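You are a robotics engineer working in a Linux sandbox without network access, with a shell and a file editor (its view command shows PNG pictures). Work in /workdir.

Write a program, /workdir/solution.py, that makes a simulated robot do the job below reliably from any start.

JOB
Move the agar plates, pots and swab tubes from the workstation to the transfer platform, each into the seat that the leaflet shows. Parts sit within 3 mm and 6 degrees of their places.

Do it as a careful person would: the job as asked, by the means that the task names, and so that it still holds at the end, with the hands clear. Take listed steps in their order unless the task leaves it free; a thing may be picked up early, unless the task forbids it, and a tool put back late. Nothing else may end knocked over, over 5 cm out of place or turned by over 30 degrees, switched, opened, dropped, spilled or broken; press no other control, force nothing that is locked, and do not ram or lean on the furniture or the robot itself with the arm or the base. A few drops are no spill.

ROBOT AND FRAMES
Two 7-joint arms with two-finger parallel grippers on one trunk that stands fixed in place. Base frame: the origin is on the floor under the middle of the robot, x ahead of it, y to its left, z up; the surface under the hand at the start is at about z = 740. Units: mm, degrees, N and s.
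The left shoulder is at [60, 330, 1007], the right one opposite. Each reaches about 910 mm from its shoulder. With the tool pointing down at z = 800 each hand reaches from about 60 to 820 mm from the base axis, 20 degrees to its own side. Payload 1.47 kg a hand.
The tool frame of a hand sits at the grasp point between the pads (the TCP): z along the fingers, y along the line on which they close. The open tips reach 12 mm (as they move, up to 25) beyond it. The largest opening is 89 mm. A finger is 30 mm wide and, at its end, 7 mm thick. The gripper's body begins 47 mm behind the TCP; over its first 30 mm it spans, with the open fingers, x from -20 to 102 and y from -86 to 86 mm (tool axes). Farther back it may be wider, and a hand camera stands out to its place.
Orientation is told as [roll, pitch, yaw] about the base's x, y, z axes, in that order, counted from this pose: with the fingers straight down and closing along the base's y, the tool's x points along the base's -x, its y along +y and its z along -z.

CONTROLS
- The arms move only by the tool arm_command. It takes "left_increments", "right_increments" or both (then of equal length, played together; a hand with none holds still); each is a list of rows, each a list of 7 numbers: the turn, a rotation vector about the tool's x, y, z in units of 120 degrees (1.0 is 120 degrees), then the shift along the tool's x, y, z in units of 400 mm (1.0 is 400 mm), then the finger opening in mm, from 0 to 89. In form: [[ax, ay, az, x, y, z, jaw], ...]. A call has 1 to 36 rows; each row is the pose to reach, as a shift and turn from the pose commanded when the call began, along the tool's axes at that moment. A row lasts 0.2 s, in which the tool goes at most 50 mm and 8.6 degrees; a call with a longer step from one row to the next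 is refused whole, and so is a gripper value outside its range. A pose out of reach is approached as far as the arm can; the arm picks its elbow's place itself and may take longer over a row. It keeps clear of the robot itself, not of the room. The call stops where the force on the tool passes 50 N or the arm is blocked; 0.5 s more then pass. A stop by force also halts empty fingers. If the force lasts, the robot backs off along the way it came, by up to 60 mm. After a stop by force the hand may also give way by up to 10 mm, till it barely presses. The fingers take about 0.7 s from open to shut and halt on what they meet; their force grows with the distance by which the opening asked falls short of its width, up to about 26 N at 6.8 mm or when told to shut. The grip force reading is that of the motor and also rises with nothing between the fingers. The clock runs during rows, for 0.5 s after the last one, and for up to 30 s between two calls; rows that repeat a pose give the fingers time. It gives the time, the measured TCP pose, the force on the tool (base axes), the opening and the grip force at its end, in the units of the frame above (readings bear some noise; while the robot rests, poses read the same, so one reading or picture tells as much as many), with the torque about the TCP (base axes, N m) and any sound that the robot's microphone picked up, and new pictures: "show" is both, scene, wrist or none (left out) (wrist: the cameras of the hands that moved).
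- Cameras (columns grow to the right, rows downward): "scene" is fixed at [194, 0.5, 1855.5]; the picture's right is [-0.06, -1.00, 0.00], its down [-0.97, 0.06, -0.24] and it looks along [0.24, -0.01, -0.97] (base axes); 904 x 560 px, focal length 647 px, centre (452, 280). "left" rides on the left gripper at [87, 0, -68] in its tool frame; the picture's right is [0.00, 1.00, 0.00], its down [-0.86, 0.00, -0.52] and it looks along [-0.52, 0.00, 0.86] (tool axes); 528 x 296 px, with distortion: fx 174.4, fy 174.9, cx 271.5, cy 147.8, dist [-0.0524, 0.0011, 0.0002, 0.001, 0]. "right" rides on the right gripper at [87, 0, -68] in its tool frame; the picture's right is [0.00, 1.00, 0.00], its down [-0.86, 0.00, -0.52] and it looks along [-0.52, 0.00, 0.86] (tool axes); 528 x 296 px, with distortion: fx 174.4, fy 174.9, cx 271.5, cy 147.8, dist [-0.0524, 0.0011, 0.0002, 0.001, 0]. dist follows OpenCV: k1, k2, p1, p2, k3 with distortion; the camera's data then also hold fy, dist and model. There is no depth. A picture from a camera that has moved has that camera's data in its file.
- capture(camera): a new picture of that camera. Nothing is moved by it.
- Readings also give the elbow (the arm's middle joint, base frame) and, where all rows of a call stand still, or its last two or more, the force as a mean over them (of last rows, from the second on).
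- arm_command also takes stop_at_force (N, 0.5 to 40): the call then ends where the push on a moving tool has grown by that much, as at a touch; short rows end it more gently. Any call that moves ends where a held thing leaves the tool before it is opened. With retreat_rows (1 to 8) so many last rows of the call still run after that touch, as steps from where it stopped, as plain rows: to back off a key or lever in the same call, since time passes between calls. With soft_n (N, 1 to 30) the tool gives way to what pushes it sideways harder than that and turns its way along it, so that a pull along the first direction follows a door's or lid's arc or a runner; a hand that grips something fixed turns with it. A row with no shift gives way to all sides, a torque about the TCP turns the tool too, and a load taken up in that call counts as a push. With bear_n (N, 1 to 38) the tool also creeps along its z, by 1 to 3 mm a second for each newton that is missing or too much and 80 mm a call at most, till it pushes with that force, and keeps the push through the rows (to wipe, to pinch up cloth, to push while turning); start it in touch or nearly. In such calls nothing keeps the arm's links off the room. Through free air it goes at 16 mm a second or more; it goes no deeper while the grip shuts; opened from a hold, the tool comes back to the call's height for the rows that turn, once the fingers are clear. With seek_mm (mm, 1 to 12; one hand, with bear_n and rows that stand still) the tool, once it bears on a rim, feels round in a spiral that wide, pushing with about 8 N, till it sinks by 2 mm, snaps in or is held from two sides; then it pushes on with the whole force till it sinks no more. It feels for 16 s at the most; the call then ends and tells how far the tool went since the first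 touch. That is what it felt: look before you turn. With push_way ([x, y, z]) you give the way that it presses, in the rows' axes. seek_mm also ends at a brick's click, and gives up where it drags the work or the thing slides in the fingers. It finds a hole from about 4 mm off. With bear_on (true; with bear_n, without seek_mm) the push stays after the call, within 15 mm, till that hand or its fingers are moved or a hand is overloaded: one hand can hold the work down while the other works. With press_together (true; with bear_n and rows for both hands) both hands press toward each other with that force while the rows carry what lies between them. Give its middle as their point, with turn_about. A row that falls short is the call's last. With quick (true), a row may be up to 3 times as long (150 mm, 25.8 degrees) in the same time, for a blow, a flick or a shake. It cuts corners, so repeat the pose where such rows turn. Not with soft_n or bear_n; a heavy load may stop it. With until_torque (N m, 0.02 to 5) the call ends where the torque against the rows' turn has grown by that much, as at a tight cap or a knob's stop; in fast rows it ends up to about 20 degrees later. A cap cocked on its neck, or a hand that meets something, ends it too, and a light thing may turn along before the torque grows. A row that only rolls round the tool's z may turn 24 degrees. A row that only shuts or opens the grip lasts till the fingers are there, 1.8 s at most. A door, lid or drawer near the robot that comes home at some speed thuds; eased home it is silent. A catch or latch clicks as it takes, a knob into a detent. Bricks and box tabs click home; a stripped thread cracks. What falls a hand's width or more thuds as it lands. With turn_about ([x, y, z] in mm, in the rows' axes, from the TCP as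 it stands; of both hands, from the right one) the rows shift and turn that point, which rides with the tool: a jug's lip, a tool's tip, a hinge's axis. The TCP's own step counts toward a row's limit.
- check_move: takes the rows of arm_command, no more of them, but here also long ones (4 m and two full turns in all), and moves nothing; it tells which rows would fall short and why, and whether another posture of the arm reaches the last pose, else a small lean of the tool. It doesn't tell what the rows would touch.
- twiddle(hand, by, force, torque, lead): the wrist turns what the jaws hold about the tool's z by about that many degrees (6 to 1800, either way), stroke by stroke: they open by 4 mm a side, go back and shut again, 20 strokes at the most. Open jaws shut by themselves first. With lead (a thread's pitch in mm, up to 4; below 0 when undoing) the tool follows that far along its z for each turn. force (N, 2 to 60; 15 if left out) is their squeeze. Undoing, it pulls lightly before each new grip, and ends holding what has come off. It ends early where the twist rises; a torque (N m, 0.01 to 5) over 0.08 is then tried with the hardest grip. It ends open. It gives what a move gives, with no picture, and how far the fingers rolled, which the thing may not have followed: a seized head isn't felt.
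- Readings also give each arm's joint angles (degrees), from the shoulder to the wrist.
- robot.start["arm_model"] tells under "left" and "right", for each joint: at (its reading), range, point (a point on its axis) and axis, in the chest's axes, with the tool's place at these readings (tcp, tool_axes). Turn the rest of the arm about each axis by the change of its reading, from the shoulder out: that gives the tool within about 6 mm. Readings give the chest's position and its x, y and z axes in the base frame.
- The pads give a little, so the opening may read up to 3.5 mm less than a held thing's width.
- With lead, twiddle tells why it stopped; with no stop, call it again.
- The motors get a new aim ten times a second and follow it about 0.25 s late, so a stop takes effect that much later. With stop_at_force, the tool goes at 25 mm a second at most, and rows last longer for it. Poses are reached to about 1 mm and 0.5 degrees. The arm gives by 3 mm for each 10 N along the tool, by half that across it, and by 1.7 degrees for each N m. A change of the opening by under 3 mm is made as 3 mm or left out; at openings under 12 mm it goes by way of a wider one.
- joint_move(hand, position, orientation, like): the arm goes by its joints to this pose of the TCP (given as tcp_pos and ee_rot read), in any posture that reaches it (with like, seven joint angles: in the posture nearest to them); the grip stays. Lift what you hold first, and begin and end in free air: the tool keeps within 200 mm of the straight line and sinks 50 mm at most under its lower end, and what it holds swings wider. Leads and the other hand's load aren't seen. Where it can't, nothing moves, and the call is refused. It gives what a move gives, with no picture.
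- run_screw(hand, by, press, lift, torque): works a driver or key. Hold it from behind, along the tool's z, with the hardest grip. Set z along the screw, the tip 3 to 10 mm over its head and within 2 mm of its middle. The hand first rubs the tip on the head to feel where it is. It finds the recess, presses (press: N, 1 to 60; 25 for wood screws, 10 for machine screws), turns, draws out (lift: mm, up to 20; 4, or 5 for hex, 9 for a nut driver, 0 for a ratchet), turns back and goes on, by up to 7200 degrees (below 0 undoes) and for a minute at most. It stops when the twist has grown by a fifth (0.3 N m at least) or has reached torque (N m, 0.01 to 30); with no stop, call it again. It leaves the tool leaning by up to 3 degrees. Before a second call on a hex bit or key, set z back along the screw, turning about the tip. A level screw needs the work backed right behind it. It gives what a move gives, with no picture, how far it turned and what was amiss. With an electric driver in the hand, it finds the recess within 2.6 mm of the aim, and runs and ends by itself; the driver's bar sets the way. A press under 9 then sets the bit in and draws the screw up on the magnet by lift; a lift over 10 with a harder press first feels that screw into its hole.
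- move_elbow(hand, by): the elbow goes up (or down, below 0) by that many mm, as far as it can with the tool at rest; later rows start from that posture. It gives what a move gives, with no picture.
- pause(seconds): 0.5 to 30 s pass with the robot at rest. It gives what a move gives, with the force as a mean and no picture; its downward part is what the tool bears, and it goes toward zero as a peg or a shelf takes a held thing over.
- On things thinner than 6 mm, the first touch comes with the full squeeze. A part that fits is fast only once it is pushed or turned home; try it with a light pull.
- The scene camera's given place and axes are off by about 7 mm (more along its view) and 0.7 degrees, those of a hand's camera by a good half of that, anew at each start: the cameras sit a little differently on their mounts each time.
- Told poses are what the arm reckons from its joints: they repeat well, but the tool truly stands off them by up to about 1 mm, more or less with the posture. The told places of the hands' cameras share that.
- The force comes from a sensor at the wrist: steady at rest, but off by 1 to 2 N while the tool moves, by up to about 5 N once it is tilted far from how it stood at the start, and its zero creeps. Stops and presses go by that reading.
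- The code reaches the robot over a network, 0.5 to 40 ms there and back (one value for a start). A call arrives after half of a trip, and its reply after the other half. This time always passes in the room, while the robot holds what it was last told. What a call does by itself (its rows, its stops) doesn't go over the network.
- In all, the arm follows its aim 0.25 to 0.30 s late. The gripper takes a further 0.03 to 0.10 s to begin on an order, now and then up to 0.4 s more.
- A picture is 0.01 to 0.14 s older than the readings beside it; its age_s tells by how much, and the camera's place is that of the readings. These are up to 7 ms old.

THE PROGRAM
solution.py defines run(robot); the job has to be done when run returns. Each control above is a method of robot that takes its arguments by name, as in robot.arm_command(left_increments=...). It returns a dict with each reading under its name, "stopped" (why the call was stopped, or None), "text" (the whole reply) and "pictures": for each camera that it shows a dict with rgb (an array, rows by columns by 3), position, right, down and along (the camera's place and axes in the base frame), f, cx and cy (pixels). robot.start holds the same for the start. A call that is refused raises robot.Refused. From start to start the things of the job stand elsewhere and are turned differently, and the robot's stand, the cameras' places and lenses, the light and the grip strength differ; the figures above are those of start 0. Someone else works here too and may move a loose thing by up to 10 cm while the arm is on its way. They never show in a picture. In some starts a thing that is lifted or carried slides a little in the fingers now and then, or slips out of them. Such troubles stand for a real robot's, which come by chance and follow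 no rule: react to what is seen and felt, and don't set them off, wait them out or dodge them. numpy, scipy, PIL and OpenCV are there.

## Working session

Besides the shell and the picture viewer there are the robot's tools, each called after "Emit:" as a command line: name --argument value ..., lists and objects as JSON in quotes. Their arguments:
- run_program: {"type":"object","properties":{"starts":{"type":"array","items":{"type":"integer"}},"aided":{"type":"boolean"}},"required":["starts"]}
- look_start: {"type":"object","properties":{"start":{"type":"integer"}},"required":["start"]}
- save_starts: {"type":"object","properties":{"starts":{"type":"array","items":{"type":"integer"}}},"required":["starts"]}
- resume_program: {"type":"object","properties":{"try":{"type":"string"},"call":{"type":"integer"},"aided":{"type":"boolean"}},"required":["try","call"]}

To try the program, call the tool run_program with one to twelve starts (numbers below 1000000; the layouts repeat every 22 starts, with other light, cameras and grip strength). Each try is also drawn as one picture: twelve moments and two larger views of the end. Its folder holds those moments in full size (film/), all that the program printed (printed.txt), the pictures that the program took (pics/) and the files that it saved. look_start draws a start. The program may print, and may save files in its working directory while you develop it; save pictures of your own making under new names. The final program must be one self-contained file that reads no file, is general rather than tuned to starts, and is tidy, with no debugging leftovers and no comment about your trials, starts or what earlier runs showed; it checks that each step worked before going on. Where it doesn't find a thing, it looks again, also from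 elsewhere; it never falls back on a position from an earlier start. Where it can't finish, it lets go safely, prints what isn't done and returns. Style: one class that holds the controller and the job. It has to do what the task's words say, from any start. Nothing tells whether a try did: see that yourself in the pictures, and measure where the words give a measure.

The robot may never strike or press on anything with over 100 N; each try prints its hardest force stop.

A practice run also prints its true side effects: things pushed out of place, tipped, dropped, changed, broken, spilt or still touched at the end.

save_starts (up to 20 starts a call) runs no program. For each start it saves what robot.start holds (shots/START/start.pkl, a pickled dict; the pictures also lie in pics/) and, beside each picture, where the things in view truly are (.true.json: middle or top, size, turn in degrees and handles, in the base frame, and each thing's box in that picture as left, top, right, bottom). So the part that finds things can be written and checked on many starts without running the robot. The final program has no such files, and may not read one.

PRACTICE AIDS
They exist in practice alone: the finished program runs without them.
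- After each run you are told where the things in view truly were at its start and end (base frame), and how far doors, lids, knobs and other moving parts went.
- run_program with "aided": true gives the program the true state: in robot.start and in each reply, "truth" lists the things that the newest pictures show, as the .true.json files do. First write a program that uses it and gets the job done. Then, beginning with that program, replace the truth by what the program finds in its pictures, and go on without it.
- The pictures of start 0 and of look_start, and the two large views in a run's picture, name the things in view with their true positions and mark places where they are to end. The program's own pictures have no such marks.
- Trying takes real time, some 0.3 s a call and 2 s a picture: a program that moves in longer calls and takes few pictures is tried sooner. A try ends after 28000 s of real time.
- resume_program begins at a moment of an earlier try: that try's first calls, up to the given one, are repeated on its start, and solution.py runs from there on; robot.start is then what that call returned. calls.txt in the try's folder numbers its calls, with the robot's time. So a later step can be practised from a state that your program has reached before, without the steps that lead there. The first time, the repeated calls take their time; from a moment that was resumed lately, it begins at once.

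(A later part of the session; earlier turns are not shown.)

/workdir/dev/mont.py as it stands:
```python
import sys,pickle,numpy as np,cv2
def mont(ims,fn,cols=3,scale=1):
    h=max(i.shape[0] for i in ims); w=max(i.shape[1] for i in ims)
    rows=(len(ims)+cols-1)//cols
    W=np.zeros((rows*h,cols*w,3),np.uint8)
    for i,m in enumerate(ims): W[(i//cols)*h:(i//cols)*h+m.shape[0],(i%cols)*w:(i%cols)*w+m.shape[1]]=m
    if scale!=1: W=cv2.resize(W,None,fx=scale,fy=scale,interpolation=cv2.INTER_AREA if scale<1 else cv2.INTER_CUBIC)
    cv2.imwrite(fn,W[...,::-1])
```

```bash
cd /workdir; sed -n 380,800p src/cell.py
```

```text
    @staticmethod
    def other(hand):
        return HANDS[hand == "right"]

    def parking(self, hand):
        return self.arms[hand].shoulder + [230, 60 if hand == "left" else -60, -20]

    def bearing(self, hand, place):
        offset = place - self.arms[hand].shoulder
        return np.degrees(np.arctan2(offset[1], offset[0]))

    def polar(self, hand, place, axes):
        """Bearing, radius and height about the shoulder; roll, lean and heading off the bearing."""
        roll, lean, heading = Rotation.from_matrix(axes @ TOOL_DOWN).as_euler("xyz", degrees=True)
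        bearing = self.bearing(hand, place)
        radius = np.linalg.norm((place - self.arms[hand].shoulder)[:2])
        return np.array([bearing, radius, place[2], roll, lean, (heading - bearing) % 360])

    def polar_now(self, hand):
        """As polar, with the heading on the side of the last joint's stop where that joint is."""
        now = self.polar(hand, *self.pose(hand))
        by_joint = 180 + self.state[hand + "_joint angles"][6] * (1 if hand == "left" else -1)
        now[5] += 360 * round((by_joint - now[5]) / 360)
        return now

    @staticmethod
    def waypoints(corners, share=1.0):
        """Polar poses a share of a row apart, from the first corner to the last."""
        rows = [corners[0]]
        for a, b in zip(corners, corners[1:]):
            change = b - a
            length = np.linalg.norm([np.radians(change[0]) * max(a[1], b[1]), *change[1:3]])
            spin = np.hypot(abs(change[0] + change[5]) + abs(change[3]), change[4])
            count = int(np.ceil(max(length / 42, spin / 7.8, 1e-3) / share))
            rows += [a + change * (i + 1) / count for i in range(count)]
        return np.array(rows)

    def sweep(self, hand, corners, share=1.0):
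        """The tool's places and axes along a path that runs straight in polar terms."""
        bearing, radius, height, roll, lean, heading = self.waypoints(corners, share).T
        x, y, _ = self.arms[hand].shoulder
        places = np.column_stack([x + radius * np.cos(np.radians(bearing)),
                                  y + radius * np.sin(np.radians(bearing)), height])
        angles = np.column_stack([roll, lean, bearing + heading])
        return places, self.turn("xyz", angles) @ TOOL_DOWN

    def route(self, hand, start, goal, balls, solids, load):
        """The lowest clear way up, across and down between two polar poses, or None."""
        def gap(*corners):
            return self.clearance(hand, *self.sweep(hand, corners, 0.5), balls, solids)

        def drop(corner):
            axes = self.sweep(hand, [corner])[1][0]
            return -((balls[0] @ axes.T)[:, 2] - balls[1]).min()

        @cache
        def above(which, height, margin):
            end = (start, goal)[which]
            least = min(gap(end), margin) - 2
            for inward, aside, extra in product((0, 40, 100, 200), (0, 3, -3), (0, 20)):
                corner = end + [aside, -inward, max(height - end[2], 0) + extra, 0, 0, 0]
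                corner[5] = np.clip(corner[5], 22, 338)
                if gap(corner) > margin and gap(end, corner) > least:
                    return corner
            return None

        if gap(goal) < 0:
            return None
        unknown = not self.parts or any(part.foot is None for part in self.parts)
        lowest = self.table + max(drop(start), drop(goal)) + (
            160 if unknown else 35 if load else 90)
        rises = (0, 20, 40, 60, 85, 120, 200)
        for crossing in self.crossings(hand, start, goal, load):
            for margin, plumb, rise in product((24, 12), (False, True), rises):
                a, b = (above(end, lowest + rise, margin) for end in (0, 1))
                if a is None or b is None:
                    continue
                inner = np.array([a, b])
                if crossing is not None:
                    inner = a + (b - a) * np.array([[0.35], [0.85]])
                    inner[:, :2] = crossing[:, :2]
                    inner[:, 2] = np.minimum(inner[:, 2], crossing[:, 2])
                inner[:, 3:5] *= not plumb
                corners = [a, b] if np.array_equal(inner, [a, b]) else [a, *inner, b]
                if gap(*corners) > margin:
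                    return [start, *corners, goal]
        return None

    def crossings(self, hand, start, goal, load):
        """Ways across, best first; None is the direct one.

        Each has two points, as bearing, radius and greatest height. Between places at the back, a
        tube takes a lane over open table, where it can be got at if it falls.
        """
        places, axes = (poses[[0, -1]] for poses in self.sweep(hand, [start, goal]))
        if load and load.part.kind is TUBE:
            depths, sides, _ = self.within(self.platform, places).T
            height = LANE_HEIGHT - (axes[1] @ load.foot)[2]
            for lane in LANES if depths.min() > PLATE_ROW[0][1] else ():
                points = [self.placed(self.platform, (lane, y, height))
                          for y in sides.clip(-150, 300)]
                yield np.array([self.polar(hand, point, TOOL_DOWN)[:3] for point in points])
        yield None
        yield np.array([(end[0], min(end[1], 480), np.inf) for end in (start, goal)])

    def sag(self, hand, corners, balls, solids):
        """The same way, as low as is safe, so that a load has not far to fall if it slips."""
        def gap(*poses):
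            return self.clearance(hand, *self.sweep(hand, poses, 0.5), balls, solids)

        start, way, goal = corners[0], self.waypoints(corners[1:-1]), corners[-1]
        low = way.copy()
        for pose, step in product(low, (32, 8, 4)):
            while gap(pose - [0, 0, step, 0, 0, 0]) > CARRYING_GAP:
                pose[2] -= step
        apart = np.abs(np.subtract.outer(*[np.arange(len(way))] * 2))
        low[[0, -1], 2] = np.maximum(low[[0, -1], 2], [start[2], goal[2]])
        low[:, 2] = np.minimum(way[:, 2], (low[:, 2] - 30 * np.maximum(apart - 1, 0)).max(1))
        if gap(*low) > 12 and gap(start, *low, goal) > min(gap(*corners), 14) - 2:
            return [start, *low, goal]
        return corners

    def rows(self, hand, origin, places, axes):
        turns = Rotation.from_matrix(origin[1].T @ axes).as_rotvec(degrees=True) / 120
        shifts = (places - origin[0]) @ origin[1] / 400
        return np.column_stack([turns, shifts, np.full(len(places), self.jaw[hand])]).tolist()

    def play(self, hand, places, axes, settle=0, **options):
        """Run through the poses. Tells whether the call was stopped."""
        index = np.r_[:len(places), [len(places) - 1] * settle].astype(int)
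        origin = self.pose(hand)
        self.parked.discard(hand)
        for piece in np.array_split(index, -(-len(index) // 36)):
            rows = self.rows(hand, origin, places[piece], axes[piece])
            self.command(self.robot.arm_command, **{hand + "_increments": rows}, **options)
            if self.state["stopped"]:
                return True
            origin = places[piece[-1]], axes[piece[-1]]
        return False

    def command(self, control, **arguments):
        """Call a control. A refusal is a setback, and so is a lost load."""
        try:
            self.state = control(**arguments)
        except self.robot.Refused as refusal:
            raise Refusal(f"a move was refused ({refusal})") from refusal
        load = self.load
        if load and (self.state[load.hand + "_width"] < load.width - 6
                     or "left the tool" in (self.state["stopped"] or "")):
            self.load, load.part.dropped = None, True
            self.lose(load.part, self.pose(load.hand)[0])
            raise Setback(f"the {load.part.name} slipped out of the fingers")

    def slide(self, hand, place, axes=None, step=40.0, **options):
        """Go straight to a pose. Tells whether the call was stopped."""
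        start, start_axes = self.pose(hand)
        turn = Rotation.from_matrix(start_axes.T @ (start_axes if axes is None else axes))
        count = int(np.ceil(max(np.linalg.norm(place - start) / step,
                                np.degrees(turn.magnitude()) / 7.8, 1e-3)))
        shares = np.arange(1, count + 1)[:, None] / count
        return self.play(hand, start + (place - start) * shares,
                         start_axes @ Rotation.from_rotvec(turn.as_rotvec() * shares).as_matrix(),
                         **options)

    def lower(self, hand, place, axes, force=4.0):
        """Come over the place, then sink to it until something is felt. Tells whether it was."""
        start = self.pose(hand)[0]
        offset = np.linalg.norm((place - start)[:2])
        if offset > 2.5:
            self.slide(hand, np.r_[place[:2], start[2]], axes)
            start = self.pose(hand)[0]
        count = max(2, int(np.ceil(abs(start[2] - place[2]) / 4)))
        places = np.tile(place, (count, 1))
        places[:, 2] = np.linspace(start[2], place[2], count + 1)[1:]
        return self.play(hand, places, np.tile(axes, (count, 1, 1)), stop_at_force=force)

    def set_jaw(self, hand, width):
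        self.jaw[hand] = float(np.clip(width, 0, WIDE_OPEN))
        self.slide(hand, self.pose(hand)[0], settle=2)

    def straighten(self, hand):
        """Bring an elbow that has swivelled back on top, while the tool stays in its pose."""
        place, axes = self.pose(hand)
        arm = self.posture(hand, place[None], axes[None])
        if abs(self.state[hand + "_joint angles"][2]) > MOST_SWIVEL:
            try:
                self.command(self.robot.joint_move, hand=hand, position=place.tolist(),
                             orientation=self.state[hand + "_ee_rot"], like=arm.joints[0].tolist())
            except Refusal:
                return

    def glide(self, hand, corners):
        """Follow a path through free air, in stages between which the elbow is seen to.

        The arm swivels its elbow in place of turning its shoulder or twisting its forearm, so the
        stages are short where those joints have far to go.
        """
        places, axes = self.sweep(hand, corners)
        joints = self.posture(hand, places, axes).joints
        strain = np.abs(np.diff(joints[:, [0, 4, 6]], axis=0)) @ [0.3, 1, 0.25] + 0.2
        stages = np.r_[-1, (np.cumsum(strain) - strain / 2) // MOST_SWIVEL]
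        for stage in np.unique(stages[1:]):
            if self.play(hand, places[stages == stage], axes[stages == stage]):
                raise Setback(f"the {hand} hand was held up")
            self.straighten(hand)

    def reach(self, hand, place, axes, width=None):
        """Go up, across and down to a pose."""
        self.straighten(hand)
        widest = max(self.state[hand + "_width"], width or 0)
        room = (self.hand_balls(widest, self.load),
                self.obstacles(other_hand=self.pose(self.other(hand))[0]))
        corners = self.route(hand, self.polar_now(hand), self.polar(hand, place, axes), *room,
                             self.load)
        if corners is None:
            raise Setback(f"the {hand} hand finds no clear way")
        if self.load and all(part.foot is not None for part in self.parts):
            corners = self.sag(hand, corners, *room)
        if corners[1][2] > corners[0][2] + 1 and (width or self.load):
            self.glide(hand, corners[:2])
            corners[:2] = [self.polar_now(hand)]
        if width:
            self.jaw[hand] = min(width, WIDE_OPEN)
        self.glide(hand, corners)
        if np.linalg.norm(self.pose(hand)[0] - place) > 8:
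            raise Setback(f"the {hand} hand did not get where it should")

    def park(self, hand):
        if hand not in self.parked:
            place, heading = self.parking(hand), 90 if self.polar_now(hand)[5] < 180 else 270
            self.reach(hand, place, self.attitude(0, self.bearing(hand, place) + heading))
            self.parked.add(hand)

    def travel(self, hand, place, axes, width=None):
        """Go to a pose in free air, with the other arm out of the way."""
        self.park(self.other(hand))
        self.reach(hand, place, axes, width)

    # ---------------------------------------------------------------- pictures

    def camera(self, view, mount=None):
        """The camera's true place and axes: those that were told, corrected for its mount."""
        if mount is None:
            return view.camera
        return (view.place + view.axes @ mount[:3],
                view.axes @ Rotation.from_rotvec(mount[3:], degrees=True).as_matrix())

    def project(self, view, points, mount=None):
        """Pixels of points; those well outside the field of view land outside the picture."""
        place, axes = self.camera(view, mount)
        local = (points - place) @ axes
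        depth = np.maximum(local[..., 2], 1e-3)
        x, y = local[..., 0] / depth, local[..., 1] / depth
        shrink = np.minimum(1, 2.4 / np.maximum(np.hypot(x, y), 1e-9))
        x, y = x * shrink, y * shrink
        k1, k2, p1, p2, k3 = view.dist
        r2 = x * x + y * y
        gain = 1 + r2 * (k1 + r2 * (k2 + r2 * k3))
        bent = np.stack([x * gain + 2 * p1 * x * y + p2 * (r2 + 2 * x * x),
                         y * gain + 2 * p2 * x * y + p1 * (r2 + 2 * y * y)], -1)
        return bent * view.lens[[0, 1], [0, 1]] + view.lens[:2, 2]

    def rays(self, view, pixels):
        flat = cv2.undistortPoints(np.array(pixels, float).reshape(-1, 1, 2), view.lens, view.dist)
        return self.unit(np.insert(flat[:, 0], 2, 1, axis=1) @ view.camera[1].T)

    def at_height(self, view, pixels, height):
        place, rays = view.camera[0], self.rays(view, pixels)
        return place + rays * (height - place[2]) / np.minimum(rays[:, 2:], -0.02)

    @staticmethod
    def sample(image, pixels):
        flat = pixels.reshape(-1, pixels.shape[-2], 2).astype(np.float32)
        values = cv2.remap(image, flat, None, cv2.INTER_LINEAR, borderMode=cv2.BORDER_REPLICATE)
        return values.reshape(pixels.shape[:-1] + image.shape[2:])

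    def shown(self, view, pixels):
        """Which pixels lie in the picture and clear of the hand."""
        return self.sample(view.free, pixels) > 0.99

    def as_view(self, picture, hand=None):
        axes = np.column_stack([picture["right"], picture["down"], picture["along"]])
        lens = np.array([[picture["f"], 0, picture["cx"]],
                         [0, picture.get("fy", picture["f"]), picture["cy"]], [0, 0, 1]])
        place, axes = np.array(picture["position"], float), Rotation.from_matrix(axes).as_matrix()
        return Record(hand=hand, place=place, axes=axes, camera=(place, axes), lens=lens,
                      dist=np.array(picture.get("dist", np.zeros(5)), float))

    def table_white(self, picture):
        """The camera's reading for a neutral grey as bright as the table in front of the robot."""
        grid = np.array(list(product(range(300, 480, 12), range(-300, 450, 12), [740])), float)
        x, y = self.project(self.as_view(picture), grid).round().astype(int).T
        height, width = picture["rgb"].shape[:2]
        inside = (x >= 0) & (x < width) & (y >= 0) & (y < 0.55 * height)
        return np.median(picture["rgb"][y[inside], x[inside]], axis=0) / TABLE_TINT

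    def look(self, hand):
        picture = self.robot.capture(camera=hand)["pictures"][hand]
        view = self.as_view(picture, hand)
        view.image = cv2.GaussianBlur((picture["rgb"] / self.white[hand]).astype(np.float32),
                                      (0, 0), 0.6)
        view.tool, view.width = self.pose(hand), self.state[hand + "_width"]
        self.prepare(view)
        return view

    def prepare(self, view):
        """Apply the camera's mount to a view and mask the hand in it."""
        hidden = np.zeros(view.image.shape[:2], np.uint8)
        place, axes = view.camera = self.camera(view, self.mount[view.hand])
        for piece in self.hand_pieces(view.width)[:7]:
            points = piece @ view.tool[1].T + view.tool[0]
            pixels = self.project(view, points[(points - place) @ axes[:, 2] > 12])
            cv2.fillConvexPoly(hidden, cv2.convexHull(pixels.round().astype(np.int32)), 1)
        hidden[[0, -1]] = hidden[:, [0, -1]] = 1
        size = 5 if self.mount[view.hand].any() else 15
        view.free = 1 - cv2.dilate(hidden, np.ones((size, size))).astype(np.float32)
        view.blobs, view.tints = {}, {}

    @staticmethod
    def chroma(rgb):
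        """Hue and strength of colours as complex numbers."""
        rgb = np.asarray(rgb)
        red, green, blue = rgb[..., 0], rgb[..., 1], rgb[..., 2]
        return red - (green + blue) / 2 + 0.866j * (green - blue)

    def saturation(self, rgb):
        return np.abs(self.chroma(rgb)) / (rgb.max(-1) + 0.04)

    def lightness(self, rgb):
        """How far colours are from black; a strong hue counts as light."""
        return rgb.max(-1) + np.maximum(np.abs(self.chroma(rgb)) - 0.05, 0)

    def tint(self, view, colour):
        """How strongly each pixel shows a colour; other hues count as none of it."""
        if colour not in view.tints:
            usual, _, most = COLOURS[colour]
            if colour == "black":
                strength = 0.3 * np.maximum(0.65 - self.lightness(view.image), 0)
            else:
                turned = self.chroma(view.image) / self.chroma(usual) * abs(self.chroma(usual))
                stray = np.degrees(np.arctan2(np.abs(turned.imag) - 0.01, turned.real))
                match = np.clip(2 - 2 * stray / LEEWAY[colour], 0, 1)
                strength = np.maximum(turned.real, 0) * match * (self.saturation(view.image) < most)
            view.tints[colour] = strength.astype(np.float32)
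        return view.tints[colour]

    def blobs(self, view, colour, faint=False):
        """The patches of one colour, each with how far it extends in every direction."""
        if (colour, faint) in view.blobs:
            return view.blobs[colour, faint]
        rgb, least, most = COLOURS[colour]
        least *= 0.4 if faint else 1
        value, saturation = self.lightness(view.image), self.saturation(view.image)
        free = view.free.copy()
        if colour == "black":
            dim = np.minimum(value, 0.7)
            around = (cv2.medianBlur((dim * 360).astype(np.uint8), 41) / 360 if faint else
                      cv2.morphologyEx(dim, cv2.MORPH_CLOSE, np.ones((41, 41))))
            score, floor = (around - value) / (around + 0.04) * free, 0.1 if faint else 0.25
        else:
            score, floor = self.tint(view, colour), max(0.025, 0.35 * least)
            alike = np.abs(np.angle(self.chroma(view.image) / self.chroma(rgb))) < 0.5
            rival = (alike & (saturation > most)).astype(np.uint8)
            free[cv2.dilate(cv2.erode(rival, np.ones((2, 2))), np.ones((7, 7))) > 0] = 0
        score = cv2.GaussianBlur(score.astype(np.float32), (0, 0), 0.5)
        crest = np.maximum(0.5 * cv2.dilate(score, np.ones((5, 5))), floor)
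        fine = cv2.resize(score - crest, None, fx=ZOOM, fy=ZOOM, interpolation=cv2.INTER_LINEAR)
        mask = (fine > 0) & (cv2.resize(free, None, fx=ZOOM, fy=ZOOM) > 0.5)
        mask = cv2.morphologyEx(mask.astype(np.uint8), cv2.MORPH_OPEN, np.ones((3, 3)))
        inner = cv2.erode(free, np.ones((3, 3)))
        found = []
        for contour in cv2.findContours(mask, cv2.RETR_EXTERNAL, cv2.CHAIN_APPROX_NONE)[0]:
            area = cv2.contourArea(contour) / ZOOM ** 2
            if area < 10:
                continue
            outline = (contour[:, 0] + 0.5) / ZOOM - 0.5
            along = outline @ RING[:, :2].T
            tips = outline[along.argmax(0)]
            middle = (outline.min(0) + outline.max(0)) / 2
            core = middle + (tips - middle) * np.array([0.25, 0.5, 0.75])[:, None, None]
            if (not least <= np.percentile(self.sample(saturation, core), 70) <= most
                    or colour == "black" and np.median(self.sample(value, core)) > 0.47):
                continue
            valid = self.sample(inner, tips) > 0.99
            if valid.mean() > 0.3:
                found.append(Record(view=view, outline=outline, middle=middle, area=area,
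                                    extent=along.max(0) + 0.25 / ZOOM, valid=valid,
                                    whole=valid.mean()))
        view.blobs[colour, faint] = found
        return found

    def extent(self, view, points, mount=None):
        return (self.project(view, points, mount) @ RING[:, :2].T).max(0)

    @staticmethod
    def compare(blob, expected):
        """How far a blob is shifted from expected extents, and how far off them it is besides."""
        design = np.column_stack([RING[:, :2], np.ones(len(RING))])[blob.valid]
        gaps = (blob.extent - expected)[blob.valid]
        shift = np.linalg.solve(design.T @ design + np.diag([0.01, 0.01, 2]), design.T @ gaps)[:2]
        return shift, np.abs(gaps - design[:, :2] @ shift).mean()

    def hidden(self, view, points, solids):
        """Which points lie behind one of the solids."""
        sight = view.camera[0] - points
        steps = np.arange(6, min(400, np.linalg.norm(sight, axis=1).min()), 5)
        probes = (points[:, None] + self.unit(sight)[:, None] * steps[:, None]).reshape(-1, 3)
        blocked = np.zeros(len(probes), bool)
        for solid in solids:
            low = probes[:, 2] < solid.top + 1
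            blocked[low] |= self.distance(solid, probes[low]) < 1.5
        return blocked.reshape(len(points), -1).any(1)

    def look_at(self, hand, target, distance, lean, heading):
        """A picture with the tool aimed at the target, or from as near as the arm gets; or None.

        The heading counts from the direction in which the arm stretches.
        """
        self.park(self.other(hand))
        axes = self.attitude(lean, self.bearing(hand, target) + heading)
        inward = self.unit((self.arms[hand].shoulder - target) * [1, 1, 0])
```

```bash
cd /workdir; sed -n 1440,1864p src/cell.py
```

```text
            self.collect(self.parts, views)
            if all(part.foot is not None for part in self.parts):
                break
        self.overview = views

    def search(self, part):
        """Look for a part round where it last was, then under the deck and all over the bench."""
        lookouts = []
        if part.last is not None:
            hand = min(HANDS, key=lambda h: np.linalg.norm(self.arms[h].shoulder - part.last))
            target = np.r_[part.last[:2], self.table]
            lookouts += [(hand, (target, 210, lean, heading))
                         for lean, heading in ((15, 180), (0, 280), (0, 80), (0, 325))]
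        lookouts += [(self.seater, where) for where in self.deck_lookouts()]
        for second, hand in product((False, True), HANDS):
            lookouts += [(hand, where) for where in self.bench_lookouts(hand, second)]
        views = []
        for hand, where in lookouts:
            views += self.looks(hand, [where])
            if views and self.sits(views[-1], part):
                return
            found = self.find(part, views)
            if found:
                centre = found.foot + found.axis * self.middle(part.kind.mark)
                hand = min(HANDS, key=lambda h: np.linalg.norm(self.arms[h].shoulder - centre))
                views += self.looks(hand, [(centre, 110, lean, heading)
                                           for lean, heading in ((0, 300), (15, 180), (0, 60))])
                found = self.find(part, views)
            if found:
                self.adopt(part, found)
                return
        raise Impasse(f"the {part.name} was not found")

    # ---------------------------------------------------------------- planning

    def hold(self, hand, part, lean, grip, rim):
        """How a part sits in the hand at this lean to its axis, with the tips above a rim."""
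        (height, width), lying = grip, part.axis[2] < 0.7 and part.kind is not PLATE
        tip = self.fingertip(width)
        axis = self.turn("y", -lean) @ -UP
        slant = np.radians(lean - 90 * np.sign(lean) * lying)
        sink = width / 2 - 2 if lying else height - rim
        contact = (tip - 12) * UP
        if 12 * np.cos(slant) + 15 * abs(np.sin(slant)) > sink:
            side = -1 if slant < 0 else 1
            back = min(15, 0.35 * sink / max(abs(np.tan(slant)), 1e-6))
            contact = ([-15 * side, 0, tip]
                       + self.turn("y", -np.degrees(slant)) @ [side * back, 0, -sink])
        return Record(hand=hand, part=part, style=(hand, lean, grip), height=height, width=width,
                      frame=self.attitude(lean, 0), axis=axis, foot=contact - height * axis)

    def hold_by_ends(self, hand, part, side, offset):
        """How a lying part sits in the hand with a finger on each end, off their middles."""
        width, frame = part.kind.height, self.turn("x", 90 * side) @ TOOL_DOWN
        contact = np.array([offset, 0, self.fingertip(width) - min(part.kind.bore - 3, 12)])
        axis = UP @ frame
        return Record(hand=hand, part=part, style=(hand, side, offset), height=width / 2,
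                      width=width, frame=frame, axis=axis, foot=contact - width / 2 * axis)

    def stance(self, load, foot, axis, spin):
        """The tool's pose that has the load in the given pose, spun about its axis."""
        axes = self.frame_along(axis) @ self.turn("z", spin) @ load.frame
        return foot - axes @ load.foot, axes

    def best_stance(self, load, foot, axis, solids, plays, shunned=(), after=None):
        """The best spin and finger play for a hand that comes straight down, or None.

        It stays away from shunned spins, and near the last joint's angle in a stance before it.
        """
        for play in plays:
            best = self.best_spin(load, foot, axis, solids, play, shunned, after)
            if best:
                return best
        return None

    def best_spin(self, load, foot, axis, solids, play, shunned, after):
        hand, width = load.hand, load.width
        spins = np.degrees(np.arctan2(axis[1], axis[0])) + np.arange(0, 360, 10)
        places, axes = map(np.array, zip(*(self.stance(load, foot, axis, spin) for spin in spins)))
        arm = self.posture(hand, places, axes)
        roll = np.abs(arm.joints[:, 6])
        ease = (np.minimum(arm.slack, 30) / 10 - arm.twist / 25 - np.maximum(arm.flex - 105, 0) / 8
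                - np.maximum(roll - 120, 0) / 12 - np.maximum(290 - arm.span, 0) / 15)
        if after is not None:
            ease -= np.abs(arm.joints[:, 6] - after) / 40
        for spin in shunned:
            ease -= 4 * (np.abs((spins - spin + 180) % 360 - 180) < 35)
        shut, wide = self.hand_balls(width), self.hand_balls(min(width + play, WIDE_OPEN))
        balls = np.vstack([shut[0], wide[0]]), np.r_[shut[1], wide[1]]
        best = None
        upright = (np.abs(axes[:, 2, 1]) < 0.4) & (axes[:, 2, 2] < 0)
        for i in sorted(np.flatnonzero(arm.ok & upright), key=lambda i: -ease[i]):
            if best and ease[i] + 8 <= best.merit:
                break
            if self.clearance(hand, places[[i]], axes[[i]], balls, solids, 2) < 0.8:
                continue
            column = places[i] + np.outer([6, 20, 45, 90], UP)
            gap = self.clearance(hand, column, axes[[i] * 4], balls, solids, 8)
            if gap > 3 and (best is None or ease[i] + gap > best.merit):
                best = Record(merit=ease[i] + gap, spin=spins[i], play=play, place=places[i],
                              axes=axes[i], roll=arm.joints[i, 6])
        return best

    def seat(self, part):
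        return self.placed(self.platform, (*part.seat, FLOOR))

    def bare(self, spot):
        """Whether the survey showed plain table round a spot."""
        points = np.vstack([spot + RING * radius for radius in (15, 30, 45, 60)])
        for view in self.overview:
            pixels = self.project(view, points)
            if self.shown(view, pixels).all() and np.linalg.norm(view.place - spot) < 520:
                colours = self.sample(view.image, pixels)
                if np.abs(colours / np.median(colours, axis=0) - 1).max() < 0.3:
                    return True
        return False

    def staging_spots(self, part):
        """Free spots on the table in reach of both arms, the roomiest first."""
        solids = self.obstacles(but=[part.name])[1:]
        spots = np.array([(x, y, self.table) for x, y in STAGING])
        room = np.min([self.distance(solid, spots + 3 * UP) for solid in solids], axis=0)
        merit = np.minimum(room, 110) - 0.1 * np.linalg.norm(spots[:, :2] - [450, -30], axis=1)
        return [spots[i] for i in np.argsort(-merit) if room[i] > 55 and self.bare(spots[i])][:3]

    def beds(self, part, spots):
        """Other poses of the part, lying on these spots, from which it can be stood up."""
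        kind, seat = part.kind, self.seat(part)
        solids = self.obstacles([part.name], self.parking(self.other(self.seater)))
        for spot, swing in product(spots, (60, 100, -100, -60)):
            axis = self.turn("yz", [90, self.bearing(self.seater, spot) + swing]) @ UP
            foot = spot + kind.radius * UP - axis * kind.height / 2
            lain = Record(kind=kind, foot=foot, axis=axis)
            for lean in LYING_LEANS if np.linalg.norm(foot - part.foot) > 20 else ():
                load = self.hold(self.seater, lain, lean, kind.grips[0], 6)
                if self.best_stance(load, foot, axis, solids, (9,)) and (
                        kind is not TUBE or self.best_stance(load, seat, UP, solids, (8,))):
                    yield foot, axis
                    break

    def moves(self, part, stage):
        """The moves to consider for a part, best first, each as a hold and the goal's pose."""
        kind, lying, spots = part.kind, part.axis[2] < 0.7, self.staging_spots(part)
        leans = LYING_LEANS if lying else LEANS
        rim = 4 if part.steady and self.support(part.foot) < self.table + FLOOR - 1 else 6
        ready = kind is TUBE or (part.steady and not part.inverted and not lying)
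        direct = [(self.hold(self.seater, part, lean, kind.grips[0], 6), self.seat(part), UP)
                  for lean in leans if ready and not stage]
        gentle = sum(lean <= kind.lean or lying for lean in leans)
        yield from direct[:gentle]
        if part.inverted and part.steady and not stage:
            for hand, spot, azimuth in product(HANDS, spots, range(0, 360, 45)):
                yield (self.hold(hand, part, leans[-1], kind.grips[0], rim),
                       spot + FLIP_HEIGHT * UP, self.turn("yz", [FLIP, azimuth]) @ UP)
        if kind is not TUBE and (stage or not ready or not part.staged):
            for lean, hand, spot in product(leans, HANDS, spots):
                yield self.hold(hand, part, lean, kind.grips[0], rim), spot, UP
        yield from direct[gentle:]
        if lying or (kind is TUBE and not part.steady):
            holds = [self.hold(hand, part, lean, grip, rim)
                     for lean, grip, hand in product(SHIFTING_LEANS, kind.grips, HANDS)]
            holds += [self.hold_by_ends(hand, part, side, offset)
                      for offset, hand, side in product((0, 10, -10), HANDS, (1, -1)) if lying]
            for load, bed in product(holds, self.beds(part, spots[:2])):
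                yield load, *bed

    def way_out(self, load, pick, solids):
        """The level shift that draws a part from under the deck's edge, or None if none does."""
        part, under = load.part, self.block(self.platform, LEG_ROOM)
        points = self.cylinder(part.foot, part.axis, part.kind.radius,
                               np.linspace(0, part.kind.height, 7))
        along, balls = self.unit(part.axis * [1, 1, 0]), self.hand_balls(load.width)
        for way, length in product([along, -along, *RING[::4]], range(0, 100, 10)):
            path = pick.place + np.linspace(0, way * length, 6)
            if self.distance(under, points + way * length).min() > 4 and self.clearance(
                    load.hand, path, np.array([pick.axes] * len(path)), balls, solids, 2) > 0:
                return way * length
        return None

    def best_pick(self, load, solids):
        """The best stance for taking a part where it is, unlike those that have failed; or None."""
        part = load.part
        shunned = [spin for style, place, spin in part.failures
                   if style == load.style and np.linalg.norm(place - part.foot) < 15]
        pick = len(shunned) < 2 and self.best_stance(load, part.foot, part.axis, solids, (18, 9),
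                                                     shunned)
        if pick:
            pick.out = self.way_out(load, pick, solids)
        return pick if pick and pick.out is not None else None

    def plan(self, part, stage=False):
        """The easiest move that takes the part to its seat or nearer to it, or None."""
        picks = {}
        for load, foot, axis in self.moves(part, stage):
            hand, key = load.hand, (load.style, *load.foot)
            solids = self.obstacles([part.name], self.parking(self.other(hand)))
            if key not in picks:
                picks[key] = self.best_pick(load, solids)
            pick = picks[key]
            put = pick and self.best_stance(load, foot, axis, solids, (8,), after=pick.roll)
            if not put:
                continue
            ends = (self.polar(hand, pick.place + pick.out + 36 * UP, pick.axes),
                    self.polar(hand, put.place + 45 * UP, put.axes))
            if self.route(hand, *ends, self.hand_balls(load.width, load), solids, load):
                return Record(load=load, pick=pick, foot=foot, axis=axis,
                              seats=np.array_equal(foot, self.seat(part)))
        return None

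    # ---------------------------------------------------------------- picking and placing

    def sight(self, hand, part):
        """Look at the part that is to be taken. Tells whether the plan for it still holds."""
        foot, axis, rest = part.foot, part.axis, (part.steady, part.inverted)
        view = self.look(hand)
        if not self.follow(view, part):
            self.lose(part, foot)
            raise Setback(f"the {part.name} is not where it was")
        return (not self.follow_others(view, part) and (part.steady, part.inverted) == rest
                and np.linalg.norm(part.foot - foot) < 8 and self.angle(part.axis, axis) < 15)

    def grasp_pose(self, load, axes):
        """The pose for taking the part as it now lies, with the tool's axes nearest to these."""
        part = load.part
        spun = self.frame_along(part.axis).T @ axes @ load.frame.T
        spin = np.degrees(np.arctan2(spun[1, 0] - spun[0, 1], spun[0, 0] + spun[1, 1]))
        return self.stance(load, part.foot, part.axis, spin)

    def pick(self, load, stance):
        """Take the part. Tells whether it was taken, which it is not if things have moved.

        For a lying tube the fingertips go down until they all but touch what it lies on.
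        """
        hand, part, width, axes = load.hand, load.part, load.width, stance.axes
        self.travel(hand, stance.place + 85 * UP, axes, min(width + stance.play, WIDE_OPEN))
        for height in (36, -1.5 if part.kind is TUBE and part.axis[2] < 0.7 else 0):
            if not self.sight(hand, part):
                return False
            place, axes = self.grasp_pose(load, axes)
            if self.lower(hand, place + height * UP, axes) and self.pose(hand)[0][2] > place[2]:
                self.slide(hand, np.r_[self.pose(hand)[0][:2], place[2] + 85])
                raise Setback(f"the fingers met something beside the {part.name}")
        self.set_jaw(hand, 0)
        if abs(self.state[hand + "_width"] - width + 1) > 3.5:
            self.set_jaw(hand, width + stance.play)
            self.slide(hand, place + 85 * UP, step=15)
            raise Setback(f"the fingers did not close on the {part.name}")
        place, axes = self.pose(hand)
        contact = (part.foot + part.axis * load.height - place) @ axes * [1, 0, 1]
        load.foot = contact - load.axis * load.height
        self.load, part.seated = load, False
        if stance.out.any():
            self.slide(hand, place + stance.out + 2 * UP, step=8, stop_at_force=8)
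        self.slide(hand, self.pose(hand)[0] + 36 * UP, step=12)
        return True

    def insert(self, place, axes, depth):
        """Lower the load to a pose in a bore of this depth. Tells whether it went in.

        A hand that stops short has met the rim, unless the load has slid in the fingers.
        """
        hand, part = self.load.hand, self.load.part
        press = dict(bear_n=5, push_way=(-UP @ axes).tolist())

        def short():
            return self.pose(hand)[0][2] - place[2]

        def entered():
            return short() < max(1.8, depth - 4) or self.in_seat(self.look(hand), part)

        for spiral in (5, 8, 12):
            if not self.lower(hand, place - 7 * UP, axes):
                return False
            if short() < 1.8 or not depth:
                return short() < 20
            if entered():
                self.slide(hand, self.pose(hand)[0], settle=8, **press)
                return True
            self.slide(hand, self.pose(hand)[0], seek_mm=spiral, **press)
            if entered():
                return True
            self.slide(hand, self.pose(hand)[0] + 10 * UP, step=10)
        return False

    def put(self, foot, axis):
        """Carry the load to a pose, lower it there by feel and let go.

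        A plate that is being turned over is let go just above the table, past its tipping point.
        """
        load = self.load
        hand, part = load.hand, load.part
        solids = self.obstacles(other_hand=self.parking(self.other(hand)))
        stance = self.best_stance(load, foot + 2 * UP * (abs(axis[2]) < 0.2), axis, solids, (14, 8),
                                  after=self.state[hand + "_joint angles"][6])
        if stance is None:
            raise Setback(f"there is no room to set the {part.name} down")
        in_bore = np.array_equal(foot, self.seat(part)) or (
            part.kind is TUBE and axis[2] > 0.7 and foot[2] > self.table + 1)
        depth = part.kind.depth if in_bore else 0
        place, axes = stance.place, stance.axes
        self.travel(hand, place + (depth + 24) * UP, axes)
        if axis[2] < -0.2:
            self.lower(hand, place, axes)
            self.release(stance.play)
            part.dropped = True
            return
        if not self.insert(place, axes, depth):
            raise Setback(f"the {part.name} did not go down where it should")
        self.release(stance.play)
        part.foot, part.axis, part.steady = foot, axis, True

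    def release(self, play):
        load, self.load = self.load, None
        place = self.pose(load.hand)[0]
        self.lose(load.part, place)
        self.set_jaw(load.hand, load.width + play)
        self.slide(load.hand, place + 45 * UP, step=15, settle=1)

    def put_back(self):
        """Free the hand after a setback: set the load aside, back or else down where it is."""
        hand, part = self.load.hand, self.load.part
        spots, back = self.staging_spots(part), [(part.foot, part.axis)]
        if part.kind is not TUBE:
            poses = [(spot, UP) for spot in spots] + back
        else:
            racked = part.steady and part.axis[2] > 0.7
            poses = (back if racked else []) + list(self.beds(part, spots)) + back
        for foot, axis in poses:
            if self.load:
                self.attempt(self.put, foot, axis)
        if self.load:
            place, axes = self.pose(hand)
            self.attempt(self.lower, hand, np.r_[place[:2], self.table], axes)
        if self.load:
            self.attempt(self.release, 12)

    # ---------------------------------------------------------------- the job

    @staticmethod
    def attempt(step, *arguments):
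        """Take a step. Gives the setback if there is one."""
        try:
            step(*arguments)
        except Setback as setback:
            print(f"Setback: {setback}.")
            return setback
        return None

    def plan_around(self, part):
        """A move that takes a neighbour out of the part's way, or None."""
        loose = [other for other in self.parts if other is not part and other.foot is not None
                 and not other.seated and np.linalg.norm(other.foot - part.foot) < 200]
        loose.sort(key=lambda other: np.linalg.norm(other.foot - part.foot))
        return next(filter(None, (self.plan(other, stage=True) for other in loose)), None)

    def advance(self, part):
        """Make one move that brings the part to its seat or nearer to it."""
        if part.foot is None:
            self.search(part)
            if part.seated:
                return
        move = self.plan(part) or self.plan_around(part)
        if move is None:
            self.lose(part, part.foot)
            raise Impasse(f"no way to take the {part.name} was found")
        hand, part = move.load.hand, move.load.part
        start = part.foot
        try:
            if not self.pick(move.load, move.pick):
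                return
            self.put(move.foot, move.axis)
        except Setback:
            part.failures.append((move.load.style, start, move.pick.spin))
            if not (self.load or part.steady or part.foot is None):
                self.lose(part, start)
            raise
        part.staged = not move.seats
        if part.foot is not None:
            view = self.look(hand)
            if not (self.sits(view, part) if move.seats else self.follow(view, part)):
                self.lose(part, move.foot)

    def load_part(self, part):
        impasses = 0
        for _ in range(MOVES_PER_PART):
            if part.seated or impasses == IMPASSES_PER_PART:
                return
            impasses += isinstance(self.attempt(self.advance, part), Impasse)
            if self.load:
                self.put_back()

    def inspect(self):
        """Look over the platform; a seated part that is no longer seen in its seat is lost."""
        doubtful = [part for part in self.parts if part.seated]
        for x, y, lean, heading in ((20, 0, 0, 325), (40, -80, 0, 270), (40, 80, 0, 90),
                                    (20, 0, 15, 180), (40, -80, 0, 90)):
            if doubtful:
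                target = self.placed(self.platform, (x, y, FLOOR))
                for view in self.looks(self.seater, [(target, 150, lean, heading)]):
                    doubtful = [part for part in doubtful if not self.sits(view, part)]
        for part in doubtful:
            self.lose(part, part.foot)

    def run(self):
        try:
            self.survey()
            for _ in range(ROUNDS):
                for part in self.parts:
                    self.load_part(part)
                self.inspect()
                if all(part.seated for part in self.parts):
                    break
        except Setback as setback:
            print(f"Stopped: {setback}.")
        for hand in HANDS:
            self.attempt(self.park, hand)
        missing = [part.name for part in self.parts if not part.seated]
        if missing or not self.parts:
            print("Not done: not in their seats are " + (", ".join(missing) or "all parts") + ".")
        else:
            print("Done: all parts are in their seats.")


def run(robot):
    Loader(robot).run()
```

```bash
cd /workdir; cat dev/t40.py dev/t41.py dev/t42.py; cat dev/exp7.py
```

```text
from off import *
import glob
from mont import mont
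def samples():
    for d in sorted(glob.glob('/workdir/runs/033_*')):
        c=load(d)
        for i,s in enumerate(c.L['shots']):
            if 'lean' in s:
                v=view(c,i); name,foot,axis=s['load']; p=next(q for q in c.parts if q.name==name)
                P,R=v.tool; ctr=(np.array(s['truth'][tname(p)]['centre'])-P)@R
                yield c,v,s,p,foot,axis,ctr,d[-3:]
if __name__=='__main__':
    ims=[]
    for c,v,s,p,foot,axis,ctr,d in samples():
        i=cv2.resize(s['pic']['rgb'][125:225,247:297],None,fx=2.6,fy=2.6,interpolation=cv2.INTER_CUBIC); cv2.putText(i,'%.0f %s'%(s['lean'],d),(2,12),0,.45,(255,0,0),1); ims.append((s['lean'],i))
    ims.sort(key=lambda a:a[0]); print(len(ims))
    mont([i for _,i in ims[::2]],'/workdir/v/a.png',13)
from t40 import *
import pickle,os
def profile(c,v,contact):
    P,R=v.tool; eye=(v.camera[0]-P)@R
    ray=c.unit((contact-eye)*[1,0,1]); side=np.array([ray[2],0,-ray[0]])   # side: toward camera side (image top)
    t=np.arange(-25,40,0.25)
    pts=contact+t[:,None,None]*side+np.linspace(-1.5,1.5,5)[:,None]*[0,1,0]
    return t,c.sample(v.image,c.project(v,pts@R.T+P)).mean(1),eye,ray,side
D=[]
for c,v,s,p,foot,axis,ctr,d in samples():
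    contact=foot+76*axis
    t,prof,eye,ray,side=profile(c,v,contact)
    true=np.degrees(np.arctan2(contact[0]-ctr[0],ctr[2]-contact[2]))
    D.append(dict(t=t,prof=prof,eye=eye,ray=ray,side=side,contact=contact,lean=s['lean'],true=true,d=d,col=p.colour,ctr=ctr,axis=axis))
pickle.dump(D,open('/tmp/D.pkl','wb'))
D.sort(key=lambda a:a['lean'])
im=np.hstack([np.repeat(np.clip(a['prof'][::-1,None]*170,0,255),6,1) for a in D]).astype(np.uint8)
g=np.hstack([np.repeat(np.clip(np.linalg.norm(np.roll(a['prof'],4,0)-np.roll(a['prof'],-4,0),axis=1)[::-1,None,None]/np.linalg.norm(a['prof'],axis=1)[::-1,None,None]*2500,0,255),6,1).repeat(3,2) for a in D]).astype(np.uint8)
cv2.imwrite('/workdir/v/a.png',cv2.resize(np.vstack([im,g])[...,::-1],None,fx=2,fy=2,interpolation=cv2.INTER_NEAREST))
print([(round(a['lean']),round(a['true'])) for a in D if abs(a['lean']-a['true'])>4])
import pickle,numpy as np,cv2
D=pickle.load(open('/tmp/D.pkl','rb')); D.sort(key=lambda a:a['lean'])
def ends(a,thr,gap):
    t,p=a['t'],np.log(a['prof']+.02)
    f=p[8:]-p[:-8]; t=t[4:-4]
    g=np.hypot(f.mean(1),3*(f[:,0]-f[:,2]))
    on=(g>thr)|(abs(t)<5)
    k=np.flatnonzero(on); runs=np.split(t[k],np.flatnonzero(np.diff(t[k])>gap)+1)
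    r=next(r for r in runs if r[0]<=0<=r[-1]); return r[0],r[-1]
def model(a,leans,rf=4.7,hf=3):
    L=np.radians(leans); ax=np.stack([np.sin(L),0*L,-np.cos(L)],1); nr=np.stack([np.cos(L),0*L,np.sin(L)],1)
    pts=np.stack([a['contact']+(h-76)*ax+s*r*nr for h,r in((85,7.3),(66,7.3),(hf,rf)) for s in(1,-1)],1)-a['eye']
    u=pts@a['side']/(pts@a['ray'])*((a['contact']-a['eye'])@a['ray']); return u.min(1),u.max(1)
leans=np.arange(0,100,1.)
for thr,gap in((.04,3),(.05,3),(.06,3),(.05,5),(.07,5),(.09,5)):
  for pad,rf in((1.5,4.7),(1.8,4.7),(2.1,4.7),(1.8,3.5)):
    E=[]
    for a in D:
        lo,hi=ends(a,thr,gap); l,h=model(a,leans,rf); l=l-pad; h=h+pad
        cost=((hi-lo)-(h-l))**2/1.0**2+((hi+lo-h-l)/2)**2/1.3**2
        w=np.exp(-(cost-cost.min())/2); est=(w*leans).sum()/w.sum()
        ref=a['lean'] if abs(a['lean']-a['true'])<5.5 else a['true']
        E.append((ref,est,cost.min(),lo,hi))
    E=np.array(E); e=E[:,1]-E[:,0]; ok=E[:,0]<80
    print(thr,gap,pad,rf,'rms %.1f'%np.sqrt((e[ok]**2).mean()),'bad',(abs(e[ok])>6).sum(),[ '%.1f/%.1f'%(e[m].mean(),e[m].std()) for m in(E[:,0]<34,(E[:,0]>=34)&(E[:,0]<48),(E[:,0]>=48)&(E[:,0]<56),(E[:,0]>=56)&ok)])
    if (thr,gap,pad,rf)==(.05,3,1.8,4.7): K=E
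print(K[abs(K[:,1]-K[:,0])>4.5].round(1))
from devrun import *
class X(Dev):
    rng=np.random.default_rng()
    def straighten(s,hand): Loader.straighten(s,hand)
    def rel(s,tag): pass
    def sample_(s,p,lean):
        base=s.hold('right',Record(kind=TUBE,axis=np.array([1.,0,0])),s.rng.choice(LYING_LEANS),TUBE.grips[0],6); l=base; l.part=p
        contact=l.foot+l.height*l.axis; l.frame=s.attitude(lean,0); l.axis=s.turn('y',-lean)@-UP; l.foot=contact-l.height*l.axis
        so=s.obstacles([p.name],s.parking('left')); st=s.best_pick(l,so)
        if not st: s.log('no pick',lean); return
        if not s.pick(l,st): return
        spots=s.staging_spots(p)
        for k in range(2):
            off=s.rng.choice([0,0,15,25]) if lean<50 else 0
            fake=Record(**vars(l)); fake.frame=s.attitude(lean+off,0); fake.axis=s.turn('y',-lean-off)@-UP; fake.foot=l.foot+l.height*(l.axis-fake.axis)
            h=s.rng.choice([45,70]); q=s.best_stance(fake,spots[k]+h*UP,UP,so,(8,),after=st.roll)
            if q:
                s.travel('right',q.place,q.axes); s.look('right'); s.shots[-1]['lean']=lean; s.shots[-1]['h_']=h; s.log('SAMPLE',p.colour,round(lean),off,h)
        s.put(s.seat(p),UP); s.sits(s.look('right'),p)
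    def go(s):
        s.survey()
        for p in s.parts[7:]:
            s.load_part(p)
            for _ in range(4):
                if p.seated: s.attempt(s.sample_,p,s.rng.uniform(22,52 if p.colour=='pink' else 68))
                if s.load: s.put_back()
                s.load_part(p)
def run(robot):
    d=X(robot)
    try: d.go()
    except Exception: d.log(traceback.format_exc()[-500:])
    d.save()
```

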